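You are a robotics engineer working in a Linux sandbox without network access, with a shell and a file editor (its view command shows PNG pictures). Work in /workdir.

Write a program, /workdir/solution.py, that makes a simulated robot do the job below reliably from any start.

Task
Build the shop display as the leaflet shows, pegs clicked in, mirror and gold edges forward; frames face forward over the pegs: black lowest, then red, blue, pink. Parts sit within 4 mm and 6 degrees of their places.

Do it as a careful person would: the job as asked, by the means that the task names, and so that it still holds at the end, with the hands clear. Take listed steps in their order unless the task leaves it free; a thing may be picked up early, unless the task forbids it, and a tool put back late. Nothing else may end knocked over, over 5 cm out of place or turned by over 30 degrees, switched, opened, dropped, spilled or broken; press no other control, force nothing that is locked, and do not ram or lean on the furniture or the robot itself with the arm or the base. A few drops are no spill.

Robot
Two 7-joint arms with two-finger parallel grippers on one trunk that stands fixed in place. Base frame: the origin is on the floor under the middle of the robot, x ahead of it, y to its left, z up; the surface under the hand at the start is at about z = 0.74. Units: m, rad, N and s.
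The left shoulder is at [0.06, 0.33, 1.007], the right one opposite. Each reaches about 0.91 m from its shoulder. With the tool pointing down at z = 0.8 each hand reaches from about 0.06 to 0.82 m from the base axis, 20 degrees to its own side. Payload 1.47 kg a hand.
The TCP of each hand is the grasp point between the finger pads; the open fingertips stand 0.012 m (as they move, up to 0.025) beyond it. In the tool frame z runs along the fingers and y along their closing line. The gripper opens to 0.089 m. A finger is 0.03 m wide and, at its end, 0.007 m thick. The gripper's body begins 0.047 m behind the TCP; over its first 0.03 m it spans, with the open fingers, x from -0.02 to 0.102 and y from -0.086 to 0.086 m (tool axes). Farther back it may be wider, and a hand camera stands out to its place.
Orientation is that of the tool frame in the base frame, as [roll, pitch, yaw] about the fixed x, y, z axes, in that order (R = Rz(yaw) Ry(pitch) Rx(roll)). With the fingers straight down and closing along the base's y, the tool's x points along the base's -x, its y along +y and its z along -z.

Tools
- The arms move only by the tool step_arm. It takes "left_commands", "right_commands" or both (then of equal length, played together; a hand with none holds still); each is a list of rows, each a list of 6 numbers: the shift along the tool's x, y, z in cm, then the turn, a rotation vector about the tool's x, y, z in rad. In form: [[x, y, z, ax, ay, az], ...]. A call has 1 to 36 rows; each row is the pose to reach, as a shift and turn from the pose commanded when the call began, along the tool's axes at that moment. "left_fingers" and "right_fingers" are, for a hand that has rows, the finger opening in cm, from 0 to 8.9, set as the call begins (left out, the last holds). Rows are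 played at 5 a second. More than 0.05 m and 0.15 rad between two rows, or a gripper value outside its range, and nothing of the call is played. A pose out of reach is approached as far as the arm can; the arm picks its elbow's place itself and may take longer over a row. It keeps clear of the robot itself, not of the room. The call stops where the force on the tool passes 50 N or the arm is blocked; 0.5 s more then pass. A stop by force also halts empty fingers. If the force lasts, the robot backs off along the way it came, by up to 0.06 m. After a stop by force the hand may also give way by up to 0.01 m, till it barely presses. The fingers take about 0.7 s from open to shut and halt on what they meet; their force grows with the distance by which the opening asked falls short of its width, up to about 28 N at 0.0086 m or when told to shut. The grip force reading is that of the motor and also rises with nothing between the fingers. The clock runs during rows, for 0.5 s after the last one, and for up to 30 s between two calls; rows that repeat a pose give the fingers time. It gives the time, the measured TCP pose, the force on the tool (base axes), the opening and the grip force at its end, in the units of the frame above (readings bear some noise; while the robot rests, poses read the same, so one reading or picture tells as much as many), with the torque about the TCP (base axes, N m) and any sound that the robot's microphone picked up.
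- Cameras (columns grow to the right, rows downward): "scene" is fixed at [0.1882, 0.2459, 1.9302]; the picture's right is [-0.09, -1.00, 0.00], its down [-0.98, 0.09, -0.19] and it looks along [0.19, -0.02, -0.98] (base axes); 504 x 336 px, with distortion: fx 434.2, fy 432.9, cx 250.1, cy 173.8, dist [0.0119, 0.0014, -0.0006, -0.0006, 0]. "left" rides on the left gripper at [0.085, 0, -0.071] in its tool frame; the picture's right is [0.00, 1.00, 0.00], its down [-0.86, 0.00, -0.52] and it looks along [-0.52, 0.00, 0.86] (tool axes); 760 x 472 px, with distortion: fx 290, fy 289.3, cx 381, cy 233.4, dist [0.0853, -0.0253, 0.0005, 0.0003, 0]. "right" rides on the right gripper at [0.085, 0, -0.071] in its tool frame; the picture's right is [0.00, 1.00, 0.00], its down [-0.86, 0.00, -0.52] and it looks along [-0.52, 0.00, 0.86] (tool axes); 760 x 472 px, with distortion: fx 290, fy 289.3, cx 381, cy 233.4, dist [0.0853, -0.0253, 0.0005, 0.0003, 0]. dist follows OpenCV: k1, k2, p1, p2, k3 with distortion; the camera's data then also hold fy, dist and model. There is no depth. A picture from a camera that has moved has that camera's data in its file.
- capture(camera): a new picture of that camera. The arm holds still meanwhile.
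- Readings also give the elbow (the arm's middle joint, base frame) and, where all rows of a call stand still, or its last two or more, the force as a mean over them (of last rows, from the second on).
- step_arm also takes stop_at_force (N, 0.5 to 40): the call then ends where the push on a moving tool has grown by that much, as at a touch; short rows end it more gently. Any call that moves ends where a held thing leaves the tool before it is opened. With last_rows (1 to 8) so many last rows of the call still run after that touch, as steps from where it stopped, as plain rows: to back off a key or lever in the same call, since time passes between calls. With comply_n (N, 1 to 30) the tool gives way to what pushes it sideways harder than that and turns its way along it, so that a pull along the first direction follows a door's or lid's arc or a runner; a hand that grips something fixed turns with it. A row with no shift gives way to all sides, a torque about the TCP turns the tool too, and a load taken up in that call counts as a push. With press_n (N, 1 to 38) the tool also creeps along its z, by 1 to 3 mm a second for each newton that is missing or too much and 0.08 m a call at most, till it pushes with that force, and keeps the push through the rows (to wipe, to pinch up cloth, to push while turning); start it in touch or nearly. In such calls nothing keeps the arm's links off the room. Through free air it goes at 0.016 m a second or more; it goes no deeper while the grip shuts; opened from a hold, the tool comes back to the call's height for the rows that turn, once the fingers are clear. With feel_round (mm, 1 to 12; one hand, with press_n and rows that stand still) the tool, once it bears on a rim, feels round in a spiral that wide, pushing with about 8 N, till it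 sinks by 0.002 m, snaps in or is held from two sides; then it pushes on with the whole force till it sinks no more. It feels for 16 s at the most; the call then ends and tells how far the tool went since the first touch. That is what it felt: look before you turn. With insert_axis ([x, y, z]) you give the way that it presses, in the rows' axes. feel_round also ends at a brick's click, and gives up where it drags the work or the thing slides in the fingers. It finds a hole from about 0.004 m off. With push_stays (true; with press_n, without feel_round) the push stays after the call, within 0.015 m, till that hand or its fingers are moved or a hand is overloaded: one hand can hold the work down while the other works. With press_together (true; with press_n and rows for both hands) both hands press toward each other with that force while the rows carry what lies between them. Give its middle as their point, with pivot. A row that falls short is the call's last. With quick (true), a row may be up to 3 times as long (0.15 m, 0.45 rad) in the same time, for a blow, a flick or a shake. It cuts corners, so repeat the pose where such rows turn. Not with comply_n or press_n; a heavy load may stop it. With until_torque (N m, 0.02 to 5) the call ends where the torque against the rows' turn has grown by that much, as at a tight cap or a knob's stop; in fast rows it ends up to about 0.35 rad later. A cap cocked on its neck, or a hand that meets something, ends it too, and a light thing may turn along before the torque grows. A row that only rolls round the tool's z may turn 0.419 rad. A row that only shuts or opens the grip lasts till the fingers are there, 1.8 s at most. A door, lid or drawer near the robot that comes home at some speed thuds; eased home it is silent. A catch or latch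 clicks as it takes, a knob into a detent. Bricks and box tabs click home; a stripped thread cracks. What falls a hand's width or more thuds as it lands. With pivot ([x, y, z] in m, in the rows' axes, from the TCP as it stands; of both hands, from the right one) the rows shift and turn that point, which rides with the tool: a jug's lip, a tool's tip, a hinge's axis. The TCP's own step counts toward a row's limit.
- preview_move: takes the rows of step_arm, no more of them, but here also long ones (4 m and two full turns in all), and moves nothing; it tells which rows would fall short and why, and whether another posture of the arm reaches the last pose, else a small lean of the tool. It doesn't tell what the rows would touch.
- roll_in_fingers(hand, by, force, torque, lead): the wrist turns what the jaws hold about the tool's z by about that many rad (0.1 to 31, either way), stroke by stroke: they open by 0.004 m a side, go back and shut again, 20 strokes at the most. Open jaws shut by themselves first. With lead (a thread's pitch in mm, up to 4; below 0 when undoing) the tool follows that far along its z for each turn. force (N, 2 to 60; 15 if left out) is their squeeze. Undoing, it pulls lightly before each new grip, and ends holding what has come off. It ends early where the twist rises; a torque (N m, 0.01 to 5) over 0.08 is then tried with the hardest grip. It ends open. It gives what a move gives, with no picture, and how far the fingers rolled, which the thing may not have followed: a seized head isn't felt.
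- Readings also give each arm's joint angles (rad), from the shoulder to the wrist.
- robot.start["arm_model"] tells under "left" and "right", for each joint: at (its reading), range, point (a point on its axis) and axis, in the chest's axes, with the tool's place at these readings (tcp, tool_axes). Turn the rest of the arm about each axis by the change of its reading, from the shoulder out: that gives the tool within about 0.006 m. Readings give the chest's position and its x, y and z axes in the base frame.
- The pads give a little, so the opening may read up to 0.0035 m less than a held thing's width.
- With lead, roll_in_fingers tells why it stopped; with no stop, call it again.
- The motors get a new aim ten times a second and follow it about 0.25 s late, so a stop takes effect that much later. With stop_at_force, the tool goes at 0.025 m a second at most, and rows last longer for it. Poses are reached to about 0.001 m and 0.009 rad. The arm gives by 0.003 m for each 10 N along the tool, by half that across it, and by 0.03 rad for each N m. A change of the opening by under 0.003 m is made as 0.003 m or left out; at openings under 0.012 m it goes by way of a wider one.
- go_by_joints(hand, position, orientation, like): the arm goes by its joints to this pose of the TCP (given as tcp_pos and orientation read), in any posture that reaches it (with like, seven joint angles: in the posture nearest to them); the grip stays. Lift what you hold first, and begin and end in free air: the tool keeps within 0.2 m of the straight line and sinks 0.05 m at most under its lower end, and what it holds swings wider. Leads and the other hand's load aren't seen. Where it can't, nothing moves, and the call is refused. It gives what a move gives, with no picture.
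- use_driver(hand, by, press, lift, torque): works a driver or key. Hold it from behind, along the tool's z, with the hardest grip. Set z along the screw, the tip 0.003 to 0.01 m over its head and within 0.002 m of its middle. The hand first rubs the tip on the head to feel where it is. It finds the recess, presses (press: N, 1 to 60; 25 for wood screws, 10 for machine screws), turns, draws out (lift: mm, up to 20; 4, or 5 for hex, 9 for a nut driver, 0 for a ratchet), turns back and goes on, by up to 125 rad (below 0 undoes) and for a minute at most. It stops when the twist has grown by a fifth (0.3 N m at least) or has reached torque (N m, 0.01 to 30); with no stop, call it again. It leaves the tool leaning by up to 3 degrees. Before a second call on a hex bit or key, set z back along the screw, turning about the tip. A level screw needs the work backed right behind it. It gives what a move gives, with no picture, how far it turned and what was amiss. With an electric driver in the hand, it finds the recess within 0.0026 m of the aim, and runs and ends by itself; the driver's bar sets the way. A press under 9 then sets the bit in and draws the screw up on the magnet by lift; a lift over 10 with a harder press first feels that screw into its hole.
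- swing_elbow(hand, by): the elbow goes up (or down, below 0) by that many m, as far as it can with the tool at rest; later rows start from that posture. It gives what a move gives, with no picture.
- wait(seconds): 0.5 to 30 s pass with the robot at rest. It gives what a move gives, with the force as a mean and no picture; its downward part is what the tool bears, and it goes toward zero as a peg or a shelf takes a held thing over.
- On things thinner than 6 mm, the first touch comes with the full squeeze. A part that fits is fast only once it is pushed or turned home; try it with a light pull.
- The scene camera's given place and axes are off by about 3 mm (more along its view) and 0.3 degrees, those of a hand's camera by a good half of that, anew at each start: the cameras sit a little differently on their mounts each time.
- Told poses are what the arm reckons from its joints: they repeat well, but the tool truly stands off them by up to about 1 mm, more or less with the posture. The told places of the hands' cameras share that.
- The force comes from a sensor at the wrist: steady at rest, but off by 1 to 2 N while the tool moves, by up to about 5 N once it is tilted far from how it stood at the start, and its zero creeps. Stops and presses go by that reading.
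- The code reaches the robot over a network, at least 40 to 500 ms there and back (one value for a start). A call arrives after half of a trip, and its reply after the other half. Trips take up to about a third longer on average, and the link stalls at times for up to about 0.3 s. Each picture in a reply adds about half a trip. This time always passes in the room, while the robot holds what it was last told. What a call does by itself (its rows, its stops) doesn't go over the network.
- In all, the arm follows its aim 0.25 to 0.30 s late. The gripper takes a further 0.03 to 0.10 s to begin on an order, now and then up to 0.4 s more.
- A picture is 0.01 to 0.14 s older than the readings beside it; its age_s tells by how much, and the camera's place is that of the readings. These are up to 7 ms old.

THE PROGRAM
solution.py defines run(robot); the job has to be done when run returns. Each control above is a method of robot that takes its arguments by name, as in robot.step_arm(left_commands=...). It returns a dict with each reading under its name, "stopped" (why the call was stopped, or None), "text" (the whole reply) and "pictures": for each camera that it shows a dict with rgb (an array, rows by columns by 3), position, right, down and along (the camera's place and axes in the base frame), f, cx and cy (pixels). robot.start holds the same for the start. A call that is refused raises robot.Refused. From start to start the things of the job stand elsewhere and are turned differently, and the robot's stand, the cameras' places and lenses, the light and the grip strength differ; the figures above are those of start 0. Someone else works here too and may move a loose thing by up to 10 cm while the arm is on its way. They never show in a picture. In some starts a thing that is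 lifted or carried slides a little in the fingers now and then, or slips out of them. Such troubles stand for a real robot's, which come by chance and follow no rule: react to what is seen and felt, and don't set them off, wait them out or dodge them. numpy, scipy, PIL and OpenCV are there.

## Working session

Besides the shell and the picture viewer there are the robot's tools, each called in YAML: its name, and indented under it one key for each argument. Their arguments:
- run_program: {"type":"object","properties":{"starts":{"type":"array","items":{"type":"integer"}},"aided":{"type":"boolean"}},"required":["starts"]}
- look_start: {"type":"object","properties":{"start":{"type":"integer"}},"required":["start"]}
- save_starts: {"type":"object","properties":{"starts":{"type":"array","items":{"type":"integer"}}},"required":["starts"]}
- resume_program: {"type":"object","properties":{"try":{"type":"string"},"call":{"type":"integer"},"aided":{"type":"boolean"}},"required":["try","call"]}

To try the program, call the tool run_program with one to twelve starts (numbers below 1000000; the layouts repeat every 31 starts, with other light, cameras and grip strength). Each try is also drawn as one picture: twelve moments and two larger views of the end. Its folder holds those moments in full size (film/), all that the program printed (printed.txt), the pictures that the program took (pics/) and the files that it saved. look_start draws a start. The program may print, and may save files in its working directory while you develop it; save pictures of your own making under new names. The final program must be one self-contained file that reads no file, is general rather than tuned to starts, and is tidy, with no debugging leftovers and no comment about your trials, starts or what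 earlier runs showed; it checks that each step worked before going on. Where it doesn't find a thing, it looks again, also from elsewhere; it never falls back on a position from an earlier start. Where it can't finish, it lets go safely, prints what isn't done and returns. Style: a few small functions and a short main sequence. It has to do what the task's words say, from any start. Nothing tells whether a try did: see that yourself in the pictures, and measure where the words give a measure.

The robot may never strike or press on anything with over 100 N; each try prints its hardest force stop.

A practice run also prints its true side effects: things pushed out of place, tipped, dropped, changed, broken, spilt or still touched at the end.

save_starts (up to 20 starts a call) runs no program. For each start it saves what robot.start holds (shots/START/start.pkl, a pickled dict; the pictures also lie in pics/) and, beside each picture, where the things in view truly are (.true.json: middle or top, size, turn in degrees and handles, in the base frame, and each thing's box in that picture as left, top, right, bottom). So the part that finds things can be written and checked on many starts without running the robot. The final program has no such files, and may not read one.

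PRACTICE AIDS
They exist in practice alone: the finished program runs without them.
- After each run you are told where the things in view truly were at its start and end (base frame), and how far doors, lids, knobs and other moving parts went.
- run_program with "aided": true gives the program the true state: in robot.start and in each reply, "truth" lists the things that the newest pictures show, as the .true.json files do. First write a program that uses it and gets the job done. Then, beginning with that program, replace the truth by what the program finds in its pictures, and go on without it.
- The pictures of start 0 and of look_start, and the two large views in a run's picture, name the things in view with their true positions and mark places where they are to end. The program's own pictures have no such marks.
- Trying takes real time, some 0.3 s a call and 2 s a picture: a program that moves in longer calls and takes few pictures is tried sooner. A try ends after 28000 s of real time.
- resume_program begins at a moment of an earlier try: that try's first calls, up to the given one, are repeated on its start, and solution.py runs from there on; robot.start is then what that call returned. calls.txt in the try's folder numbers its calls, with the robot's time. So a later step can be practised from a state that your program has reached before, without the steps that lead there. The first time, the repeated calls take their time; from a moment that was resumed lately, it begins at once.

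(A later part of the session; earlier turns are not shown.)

```bash
cd /workdir && wc -l src/* && cat src/a_geometry.py src/c_arms.py
```

```text
  223 src/a_geometry.py
  309 src/b_vision.py
  285 src/c_arms.py
  167 src/d_parts.py
  271 src/e_bench.py
  192 src/f_plans.py
  248 src/g_skills.py
  147 src/h_run.py
 1842 total
"""Builds the shop display of the leaflet from the parts on the bench.

Every part, rack and gripper is a set of painted boxes. The same boxes serve to find a part in the
pictures, to measure its pose, and to keep the arms clear. Poses are 4 x 4 matrices; shapes are in mm.
"""
import contextlib
import functools
import itertools
import math
from dataclasses import dataclass, field, replace

import cv2
import numpy as np
from scipy.linalg import block_diag
from scipy.spatial.transform import Rotation

MM = 0.001
TABLE = 0.74
X, Y, Z = np.eye(3)
RANDOM = np.random.default_rng(0)


# ---------------------------------------------------------------- poses and boxes

def pose(at=(0, 0, 0), turn=(0, 0, 0)):
    at, turn = np.broadcast_arrays(np.array(at, float), np.array(turn, float))
    result = np.zeros(at.shape[:-1] + (4, 4))
    result[..., :3, :3] = Rotation.from_rotvec(turn.reshape(-1, 3).copy()).as_matrix().reshape(at.shape + (3,))
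    result[..., :3, 3], result[..., 3, 3] = at, 1
    return result


def pose_of(x, y, z, at):
    result = np.eye(4)
    result[:3] = np.transpose([x, y, z, at])
    return result


def turn_about(point, turn):
    return pose(point) @ pose(turn=turn) @ pose(-np.asarray(point))


def turn_of(poses):
    return Rotation.from_matrix(poses[..., :3, :3]).as_rotvec()


def place(poses, points):
    """Points of a body in the outer frame, for one pose or many."""
    if np.ndim(points) == 1:
        return poses[..., :3, :3] @ points + poses[..., :3, 3]
    return points @ poses[..., :3, :3].swapaxes(-1, -2) + poses[..., None, :3, 3]


def length(vectors):
    return np.linalg.norm(vectors, axis=-1)


def unit(vectors):
    return vectors / (length(vectors)[..., None] + 1e-12)


inverse = np.linalg.inv
BOX = np.dtype([('pose', float, (4, 4)), ('half', float, 3), ('paint', 'U8')])
SIGNS = np.array(list(itertools.product((-1, 1), repeat=3)))


def box(paint, *spans):
    """A box from its spans along x, y and z; a single number stands for a span about zero."""
    ends = np.array([span if np.ndim(span) else (-span, span) for span in spans]) * MM
    return np.array([(pose(ends.mean(1)), np.ptp(ends, axis=1) / 2, paint)], BOX)


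def wire(paint, points, deep, wide):
    """Bars from point to point, so deep along y and so wide across."""
    bars = []
    for a, b in zip(np.array(points[:-1]), np.array(points[1:])):
        along = unit(b - a)
        across = unit(np.cross(along, Y))
        bars.append((pose_of(along, np.cross(across, along), across, (a + b) / 2 * MM),
                     np.array([length(b - a), deep, wide]) / 2 * MM, paint))
    return np.array(bars, BOX)


def cylinder(paint, radius, span, sides=8):
    half = math.pi / sides
    slab = box(paint, radius * math.cos(half), radius * math.sin(half), span)
    return moved(slab, pose(turn=np.outer(np.arange(sides // 2) * 2 * half, Z))).ravel()


def moved(boxes, poses):
    placed = poses[..., None, :, :] @ boxes['pose']
    result = np.broadcast_to(boxes, placed.shape[:-2]).copy()
    result['pose'] = placed
    return result


def joined(groups):
    return np.concatenate([np.zeros(0, BOX), *groups])


def corners(boxes):
    return place(boxes['pose'], SIGNS * boxes['half'][..., None, :])


def cast(origin, rays, boxes):
    """For each ray: how far along it the first box is met, which box that is, and its normal there."""
    axes, half = boxes['pose'][:, :3, :3], boxes['half'].T[..., None].astype('f4')
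    start = np.einsum('mi,mij->jm', origin - boxes['pose'][:, :3, 3], axes)[..., None].astype('f4')
    ways = (axes.transpose(2, 0, 1) @ rays.T + 1e-9).astype('f4')
    middle, spread = -start / ways, half / np.abs(ways)
    enters, leaves = middle - spread, (middle + spread).min(0)
    enter = enters.max(0)
    enter[(enter > leaves) | (enter < 0)] = np.inf
    first, each = enter.argmin(0), np.arange(len(rays))
    normals = axes[first, :, enters[:, first, each].argmax(0)]
    return enter[first, each], first, -normals * np.sign((normals * rays).sum(1))[:, None]


def separation(a, b):
    """For pairs of boxes: the widest gap between them along any of their axes, or across two of them."""
    u, v = (np.ascontiguousarray(boxes['pose'][:, :3].transpose(2, 1, 0), 'f4') for boxes in (a, b))
    crossed = np.cross(u[:3, None], v[None, :3], axis=2).reshape(9, 3, -1)
    lines = np.concatenate([u[:3], v[:3], crossed])
    spans = np.concatenate([u[:3] * a['half'].T[:, None], v[:3] * b['half'].T[:, None], u[3:] - v[3:]], dtype='f4')
    along, sizes = np.abs(np.einsum('lin,sin->sln', lines, spans)), np.linalg.norm(lines, axis=1)
    return ((along[6] - along[:6].sum(0) - 1e-7) / (sizes + 1e-6)).max(0)


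def clearance(bodies, obstacles, enough=0.03):
    """For each row of boxes, its gap to the obstacles (below zero where they overlap)."""
    flat, gaps = bodies.ravel(), np.full(bodies.size, enough)
    points, radii = flat['pose'][:, :, 3].T.astype('f4', order='C'), length(flat['half']).astype('f4')
    near = [np.flatnonzero((np.abs(to_local @ points) - half).max(0) < radii + enough) for to_local, half in
            zip(inverse(obstacles['pose'])[:, :3].astype('f4'), obstacles['half'][..., None].astype('f4'))]
    own, other = np.concatenate([np.zeros(0, int), *near]), np.repeat(np.arange(len(near)), [len(each) for each in near])
    for first in range(0, len(own), 2000):
        pairs = slice(first, first + 2000)
        np.minimum.at(gaps, own[pairs], separation(flat[own[pairs]], obstacles[other[pairs]]))
    return gaps.reshape(bodies.shape).min(-1)


class Shape:
    """Boxes, with points along their edges that the pictures are compared with."""

    def __init__(self, *groups):
        self.boxes = joined(groups)
        self.corners = corners(self.boxes).reshape(-1, 3)
        self.centre = (self.corners.min(0) + self.corners.max(0)) / 2
        self.size = length(np.ptp(self.corners, axis=0))
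        edges = []
        for frame, half, paint in self.boxes:
            for axis in np.flatnonzero(half > 1.9 * MM):
                count = math.ceil(math.sqrt(half[axis] / self.size * 250))
                along = np.outer((np.arange(count) + 0.5) / count * 2 - 1, frame[:3, axis] * half[axis])
                for signs in SIGNS[SIGNS[:, axis] > 0] * (np.arange(3) != axis):
                    inward = -frame[:3, :3] @ (signs * np.minimum(half, self.size / 30))
                    edges += [(point, frame[:3, axis], frame[:3, :3] @ signs, inward, paint)
                              for point in place(frame, signs * half) + along]
        edges = np.array(edges, [(name, float, 3) for name in ('at', 'along', 'out', 'in')] + [('paint', 'U8')])
        local = place(inverse(self.boxes['pose']), edges['at'] + 0.2 * MM * edges['out'])
        self.edges = RANDOM.permutation(edges[~(np.abs(local) < self.boxes['half'][:, None]).all(2).any(0)])


# ---------------------------------------------------------------- the parts
# Axes as in the finished display: x to the viewer's right, y to the back, z up, from the middle of the foot.

def side_panel():
    treads = [box('navy', 2.5, (50 * k - 111, 50 * k - 61), (0, 34 + 28 * k)) for k in range(4)]
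    tabs = [box('navy', 2.5, (50 * k - 96, 50 * k - 76), (34 + 28 * k, 39 + 28 * k)) for k in range(4)]
    prongs = [box('navy', 2.5, span, (116, 150)) for span in ((89, 97.5), (102.5, 111))]
    return Shape(*treads, *tabs, box('navy', 2.5, (89, 111), (0, 116)), *prongs)


def spectacles(paint):
    angles = np.linspace(0, 2 * math.pi, 13)
    rim = np.c_[34.4 + 25.1 * np.cos(angles), -1.4 + 1.9 * np.cos(angles), 23.3 + 21.6 * np.sin(angles)]
    front = ((rim, 2.5), ([(0, -4.2, 34.8), (10, -3.1, 32.1)], 2.9), ([(57, 0.4, 31.4), (68, 3.6, 31.4)], 4.3))
    inner = [(-66, 6.2, 32.4), (15.9, 6.4, 32.3), (32, 6.6, 25.3), (55.7, 6.4, 2)]
    outer = [(66, 6.2, 32.4), (-15.7, 17.8, 32.3), (-31, 20.1, 25.3), (-54.6, 23.3, 2)]
    return Shape(*(wire(paint, np.multiply(points, (side, 1, 1)), 3.6, wide) for side in (-1, 1) for points, wide in front),
                 wire(paint, inner, 2, 3.8), wire(paint, outer, 2, 3.8))


PLINTH = Shape(box('wood', 98, 128, (0, 17.5)), box('shade', 50.3, (-118.3, -113.7), (17.5, 17.6)),
               *(box('shade', (x - 2.8, x + 2.8), (-102.3, 120.3), (17.5, 17.6)) for x in (-78, 78)),
               *(box('wood', span, 128, (17.5, 20)) for span in ((-98, -90), (90, 98))),
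               *(box('wood', 98, span, (17.5, 20)) for span in ((-128, -124), (124, 128))))
PANEL = side_panel()
SHELF = Shape(box('white', 90, (-20, 24), (0, 5)), box('gold', 90, (-24, -20), (0, 5)),
              box('shade', 2.7, (-13.7, -8.3), (-0.1, 5.1)),
              *(box('shade', (x - 2.9, x + 2.9), 10.4, (-0.1, 5.1)) for x in (-78, 78)))
PEG = Shape(cylinder('gold', 3, (0, 5)), cylinder('gold', 6.5, (5, 17), 12), cylinder('gold', 5, (16.8, 20.8)))
MIRROR = Shape(box('white', 90, 2, (0, 100)), box('white', 30, 2, (100, 112)), box('glass', 71, (-2.1, -2), (16, 94)))
HEADER = Shape(box('teal', 75, 6, (0, 40)))
PLATE = Shape(box('red', 50, 2, (0, 34)))
FRAMES = {paint: spectacles(paint) for paint in ('black', 'red', 'blue', 'pink')}

RAILS = Shape(*(box('grey', (x - 6, x + 6), 150, (0, 12)) for x in (-50, 50)))
PANEL_RACK = Shape(box('grey', 37, 120, (0, 17)))
MIRROR_RACK = Shape(box('grey', (-200, 100), (-87, 13), (0, 17)))
DISH = Shape(box('purple', 25, 25, (0, 15)))
CARTON = Shape(box('card', 80, 55, (0, 90)))
LEAFLET = Shape(moved(box('white', 212, (0, 4), (0, 300)), pose(turn=-0.496 * X)))


def tip_of(opening):
    """How far the fingertips stand beyond the TCP."""
    return -0.0305 + math.sqrt(0.055 ** 2 - (opening / 2 - 0.009) ** 2)


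def fingers(opening, pieces=((14.8, 7.5, 17.5, 0), (14.8, 8.5, 38, 17.5))):
    """Pairs of boxes, each so wide, so thick from the pad outward, and from so far to so far behind the tip."""
    tip, pad = tip_of(opening) / MM, opening / 2 / MM
    return joined(box('black', wide, sorted((side * pad, side * (pad + thick))), (tip - far, tip - near))
                  for wide, thick, far, near in pieces for side in (-1, 1))


def gripper(opening):
    """Fingers, knuckles, body and camera in the tool frame."""
    knuckles = (7.5, 55 - 0.11 * opening / MM, 107, 62)
    return joined([fingers(opening, ((14.8, 7.5, 38, 0), (10, 15, 38, 12), (15, 23, 54, 38), (15, 33, 72, 54), knuckles)),
                   box('white', (-22, 28), 52, (-85, -47)), box('white', (-55, 38), 50, (-160, -85)),
                   box('black', (28, 105), 17, (-110, -58))])


# ---------------------------------------------------------------- the arms

CURVE = np.array([[math.comb(5, k) * t ** k * (1 - t) ** (5 - k) for k in range(6)] for t in np.linspace(0, 1, 49)])


class Trouble(Exception):
    """A step has not worked."""


class NoWay(Trouble):
    """A hand can't get to a pose."""


class Chain:
    """The joints of one arm: where they put the tool, and which angles reach a pose."""
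    EASY = np.array([1.1, -0.3, -0.7, 2.0, 0, 1.3, 0])
    PULL = np.array([0, 0.15, 0.08, 0, 0.05, 0, 0])

    def __init__(self, model, chest):
        self.zero = np.array(model['at'])
        self.points, self.axes = place(chest, np.array(model['point'])), unit(model['axis'] @ chest[:3, :3].T)
        self.tool = chest @ pose(model['tcp'], turn_of(np.transpose(model['tool_axes'])))
        self.low, self.high = np.transpose(model['range']) + [[0.15], [-0.15]]
        self.low[3], self.low[6], self.high[6] = 0.5, self.low[6] + 0.07, self.high[6] - 0.07
        self.twists = np.zeros((7, 1, 4, 4))
        self.twists[:, 0, :3] = np.dstack([np.cross(np.eye(3), self.axes[:, None]), np.cross(self.points, self.axes)])

    def forward(self, joints):
        """The tool's pose, and a point and the axis of each joint."""
        angles = (joints - self.zero).T[..., None, None]
        turns = np.eye(4) + np.sin(angles) * self.twists + (1 - np.cos(angles)) * (self.twists @ self.twists)
        frames = np.stack(list(itertools.accumulate(turns, np.matmul)), 1)
        points, axes = (np.einsum('njab,jb->nja', frames[..., :3, :3], v) for v in (self.points, self.axes))
        return frames[:, -1] @ self.tool, points + frames[..., :3, 3], axes

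    def solve(self, tools, near=None):
        """Angles with the elbow up, and whether they reach each pose with room left in all joints."""
        joints = np.broadcast_to(self.EASY if near is None else near, (len(tools), 7)).copy()
        for stage in range(24):
            now, points, axes = self.forward(joints)
            errors = np.c_[(tools - now)[:, :3, 3], 0.3 * (tools - now)[:, :3, 2]]
            slopes = np.dstack([np.cross(axes, now[:, None, :3, 3] - points), 0.3 * np.cross(axes, now[:, None, :3, 2])])
            drift = self.PULL * (self.EASY - joints) * (near is None and stage < 16)
            left = errors[..., None] - slopes.swapaxes(1, 2) @ drift[..., None]
            steps = (slopes @ np.linalg.solve(slopes.swapaxes(1, 2) @ slopes + 4e-4 * np.eye(6), left))[..., 0] + drift
            steps /= np.maximum(1, np.abs(steps).max(1, keepdims=True) / 0.5)
            joints = np.clip(joints + steps, self.low, self.high)
        roll = np.arctan2((np.cross(now[:, :3, 0], tools[:, :3, 0]) * axes[:, 6]).sum(1), (now * tools)[:, :3, 0].sum(1))
        joints[:, 6] = (joints[:, 6] + roll + math.pi) % (2 * math.pi) - math.pi
        return joints, (length(errors) < 1.5 * MM) & (np.abs(joints[:, 6]) < self.high[6])

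    def track(self, joints, tools):
        """The angles that the robot gets to along a path, as it turns its joints by the least amounts."""
        trail = []
        for tool in tools:
            for _ in range(3):
                (now,), (points,), (axes,) = self.forward(joints[None])
                slopes = np.c_[np.cross(axes, now[:3, 3] - points), axes]
                error = np.r_[(tool - now)[:3, 3], turn_of(tool @ inverse(now))]
                joints = joints + slopes @ np.linalg.solve(slopes.T @ slopes + 1e-5 * np.eye(6), error)
            trail.append(joints)
        return np.array(trail)

    def overrun(self, trail, tools):
        """How much the joints fail these poses, and come nearer to the ends of their ranges than is safe or than at first."""
        beyond, missed = np.maximum(self.low - trail, trail - self.high) - 0.05, offset(self.forward(trail)[0], tools)[0] - MM
        return np.maximum(0, beyond - np.maximum(0, beyond[0] + 0.02)).max() + np.maximum(0, missed).sum()

    def links(self, joints, first=1):
        """Cubes along the arm from the elbow to the gripper, or from the upper arm on."""
        tools, points, _ = self.forward(joints)
        forearm = np.linspace(points[:, 3], points[:, 4], 5)
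        centres = np.stack([points[:, [1, 3]].mean(1), *forearm, place(tools, -0.25 * Z), place(tools, -0.19 * Z)], 1)
        cubes = np.tile(joined(box('white', half, half, half) for half in (60, 65, 60, 55, 50, 52, 45, 40)), (len(joints), 1))
        cubes['pose'][..., :3, 3] = centres
        return cubes[:, first:]


def strain(joints, bend=0.5):
    """A cost for a nearly stretched arm, and for a wrist that is less bent than this or near the end of its turn."""
    return np.maximum(0, np.c_[1 - joints[:, 3], bend - joints[:, 5], np.abs(joints[:, 6]) - 2.5]) @ (4, 3 * bend, 3)


def straight(start, end, step):
    turn = turn_of(inverse(start) @ end)
    count = math.ceil(max(length((end - start)[:3, 3]) / step, length(turn) / min(0.12, 4 * step), 1))
    shares = np.linspace(0, 1, count + 1)[1:, None]
    return pose(shares * (end - start)[:3, 3]) @ start @ pose(turn=shares * turn)


def offset(a, b, point=np.zeros(3)):
    """How far a point of a body lies apart in two poses, and the angle between them."""
    return length(place(a, point) - place(b, point)), length(turn_of(inverse(a) @ b))


class Arm:
    """One arm with its gripper and camera. Rows count from the commanded pose, which is kept as its aim."""
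    GIVE = np.array([0.2, 0.2, 0.45]) * MM  # For each newton along the tool's axes.

    def __init__(self, robot, side):
        self.robot, self.side, self.sign = robot, side, 1 if side == 'left' else -1
        start, picture = robot.start, robot.start['pictures'][side]
        self.chain = Chain(start['arm_model'][side], pose_of(*start['chest axes'], start['chest position']))
        self.read(start)
        self.aim, self.idle, self.gain, self.held, self.grip, self.clicks = self.pose, self.load, 1, None, None, 0
        self.mount = inverse(self.pose) @ pose_of(*(picture[key] for key in ('right', 'down', 'along', 'position')))

    def read(self, reply):
        at, angles, joints, self.width, force, moment = (reply[f'{self.side}_{name}'] for name in (
            'tcp_pos', 'orientation', 'joint angles', 'gripper_width', 'force', 'moment'))
        self.pose = pose(at, Rotation.from_euler('xyz', angles).as_rotvec())
        self.joints, self.load = np.array(joints), np.array([force, moment])

    def rest(self):
        """Where the hand waits: out of the way or, with a load, high over the bench. Its wrist turns no more than need be."""
        tool = pointing_down(0.45, 0.36 * self.sign, 1.2) if self.held else pointing_down(0.3, 0.62 * self.sign, 1.12)
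        return self.chain.forward(np.c_[self.chain.solve(tool[None])[0][:, :6], np.clip(self.joints[6], -2.4, 2.4)])[0][0]

    def parked(self):
        return offset(self.aim, self.rest())[0] < 0.02

    def hand(self):
        """The gripper and what it holds, in the tool frame."""
        load = [moved(self.held.kind.shape.boxes, self.grip)] if self.held else []
        return joined([gripper(self.width), *load])

    def bodies(self, joints):
        return np.hstack([moved(self.hand(), self.chain.forward(joints)[0]), self.chain.links(joints)])

    def boxes(self):
        return joined([moved(self.hand(), self.pose), self.chain.links(self.joints[None], 0)[0]])

    def astray(self):
        """How far the arm has worked itself from the posture that its moves are planned with; too far from 1 on."""
        elbows = self.chain.forward(np.r_[self.chain.solve(self.aim[None])[0], [self.joints]])[1][:, 3]
        return max(length(elbows[0] - elbows[1]) / 0.13, np.abs(self.joints[[0, 2]]).max() - 1.2)

    def straighten(self, obstacles):
        """Goes back to the planned posture with the hand where it is, if there is room for that."""
        (joints,), (reached,) = self.chain.solve(self.aim[None])
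        if reached and clearance(self.bodies(np.linspace(self.joints, joints, 12)), obstacles, 0.07).min() > 0.06:
            angles = Rotation.from_matrix(self.aim[:3, :3]).as_euler('xyz').tolist()
            with contextlib.suppress(self.robot.Refused):
                self.heed(self.robot.go_by_joints(hand=self.side, position=self.aim[:3, 3].tolist(), orientation=angles, like=joints.tolist()))
                self.settle()

    def play(self, poses, opening=None, **options):
        """Goes through the poses, and tells whether it was stopped short."""
        if opening is not None:
            options[f'{self.side}_fingers'] = 100 * np.clip(opening, 0, 0.089)
        for rows in np.array_split(poses, math.ceil(len(poses) / 36)):
            steps = inverse(self.aim) @ rows
            options[f'{self.side}_commands'] = np.c_[100 * steps[:, :3, 3], turn_of(steps)].tolist()
            try:
                reply = self.robot.step_arm(**options)
            except self.robot.Refused as refusal:
                raise NoWay(f'the {self.side} arm refused: {refusal}') from None
            self.read(reply)
            stopped, nearest = reply['stopped'] or 'out of reach' in reply['text'], rows[offset(rows, self.pose)[0].argmin()]
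            on_line = pose((self.pose - nearest)[:3, 3]) @ nearest
            self.aim = on_line if "row's line" in reply['text'] else self.pose if stopped else rows[-1]
            self.heed(reply)
            if stopped:
                return True
        return False

    def heed(self, reply):
        """Counts clicks and keeps up with the held thing. Raises Trouble if that has slipped out."""
        self.clicks += 'snap' in reply['text']
        self.read(self.robot.wait(seconds=1) if 'left the tool' in reply['text'] else reply)
        if self.held:
            thing, thing.pose = self.held, self.pose @ self.grip
            if self.width < 1.5 * MM:
                self.held, thing.fallen, thing.lost, thing.pose = None, True, True, lowered(thing)
                raise Trouble(f'the {thing.kind.name} slipped out of the fingers')

    def settle(self):
        """In free air: takes the load as idle, and the measured pose as the aim where the two have come apart."""
        apart, angle = offset(self.pose, self.aim)
        self.idle = self.load
        self.aim = self.pose if angle > 0.012 else pose((self.pose - self.aim)[:3, 3] * (apart > 2 * MM)) @ self.aim

    def through(self, goals, step):
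        return np.concatenate([straight(a, b, step) for a, b in zip([self.aim, *goals], goals)])

    def shift(self, by, step=0.015):
        self.play(self.through([pose(by) @ self.aim], step))

    def creep(self, goals, step, force):
        """Goes slowly from goal to goal, counting from the measured pose, and tells whether it has met that force."""
        return self.play(self.through(goals @ inverse(self.pose) @ self.aim, step), stop_at_force=force)

    def follow(self, path, opening):
        """Goes along a route and tells whether it got to the end. If it didn't, it goes back a little the way it came."""
        path = np.r_[self.through(path[:1], 0.04), path[1:]]
        trail, stopped = np.r_[[self.aim], path], self.play(path, opening)
        if stopped:
            done = sum(offset(trail, self.pose) * np.array([[1], [0.3]])).argmin()
            self.play(self.through(trail[max(done - 1, 0)::-1][:4], 0.045))
        self.settle()
        return not stopped

    def set_fingers(self, opening):
        self.play(np.array([self.aim] * 2), opening)

    def bear(self, force, rounds=4):
        """Presses down with a force, and with none sideways, until that is reached or something clicks."""
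        clicks, axes = self.clicks, self.aim[:3, :3]
        for _ in range(rounds):
            excess = (self.load - self.idle)[0] - force * Z
            if length(excess) > 1.5 + 0.05 * force and self.clicks == clicks:
                self.shift(axes @ (self.GIVE * (excess @ axes)), 0.003)

    def feel_round(self, force):
        """Presses down and feels round for the opening."""
        if not self.play(np.array([self.aim] * 5), press_n=force, feel_round=3, insert_axis=(-self.aim[2, :3]).tolist()):
            self.bear(2)
            self.aim = self.pose

    def route(self, goal, obstacles):
        """Poses along a curve to the goal that keeps clear of the obstacles and within the joints' ranges, or None.

        Ever higher arches are tried first. Then the best of them is bent at random, with less and less room demanded.
        """
        last, reached = self.chain.solve(goal[None])
        ends, ends_at = np.r_[[self.joints], last], np.array([self.aim, goal])
        guides, near, room = ends_at[[0, 0, 1, 1]], ends[[0, 0, 1, 1]], clearance(self.bodies(ends), obstacles)[:, None] - 2 * MM

        def lack(joints, ease):
            path = self.chain.forward(joints)[0]
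            away = np.array([sum(offset(path, end) * np.array([[1], [0.1]])) for end in ends_at])
            wanted = np.minimum(0.02 * ease, (room + 0.15 * ease * away).min(0))
            return np.maximum(0, wanted - clearance(self.bodies(joints), obstacles)).sum(), away.min(0)

        heights = guides[:, 2, 3] - guides[:, 2, 3].min()
        arches = [np.outer(np.maximum(0, rise - heights), Z) for rise in (0, 0.03, 0.06, 0.1, 0.15, 0.2, 0.27)]
        least, best, checks = math.inf, None, 0
        for ease in np.linspace(1, 0.3, 150) if reached[0] else ():
            shifts = arches.pop(0) if arches else best + RANDOM.normal(size=(4, 3)) * 0.05 * (RANDOM.random((4, 1)) < 0.6)
            joints = CURVE @ np.r_[ends[:1], np.c_[self.chain.solve(pose(shifts) @ guides, near)[0][:, :6], near[:, 6]], ends[1:]]
            short, away = lack(joints, ease)
            if not short and checks < 25:
                path, checks = np.r_[self.paced(joints, away), goal[None]], checks + 1
                real = self.chain.track(self.joints, path)
                short = lack(real, 0.6 * ease)[0] + self.chain.overrun(real, path)
                if not short:
                    return path
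            if short / ease < least:
                least, best = short / ease, shifts
        return None

    def paced(self, joints, away):
        """Poses along a path, as far apart as rows may be, but closer near its ends."""
        path = self.chain.forward(joints)[0]
        rows = (offset(path[:-1], path[1:]) / np.array([[0.044], [0.13]])).max(0)
        rows = np.r_[0, np.cumsum(rows * (1 + 1.5 * np.exp(-away[1:] / 0.03)))]
        marks = np.linspace(0, rows[-1], math.ceil(rows[-1]) + 2)[1:]
        return self.chain.forward(np.transpose([np.interp(marks, rows, angles) for angles in joints.T]))[0]

    def picture(self):
        return self.robot.capture(camera=self.side)['pictures'][self.side]

    def view(self, picture, tool, in_the_way=()):
        return View(picture, tool @ self.mount, joined([moved(gripper(self.width)[:-1], tool), *in_the_way]), self.gain)

    def calibrate(self, pictures):
        """Takes the camera's brightness from the green top and its true mount from the open fingers."""
        red, green, blue = np.concatenate([picture['rgb'][::4, ::4].reshape(-1, 3) for picture in pictures]).T.astype(float)
        self.gain = (160 / np.percentile(green[(green > 1.35 * red) & (green > 1.05 * blue) & (green > 50)], 75)) ** 0.8
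        self.mount = calibrated(self.mount, [View(picture, self.mount, joined([]), self.gain) for picture in pictures], self.width)


def raised(where, height):
    return pose(height * Z) @ where


def lowered(thing):
    """The pose of a thing if it went straight down to the bench."""
    return raised(thing.pose, TABLE - corners(thing.boxes())[..., 2].min())


def pointing_down(x, y, z, outward=0):
    return pose((x, y, z), -outward * Y) @ pose(turn=math.pi * X)
```

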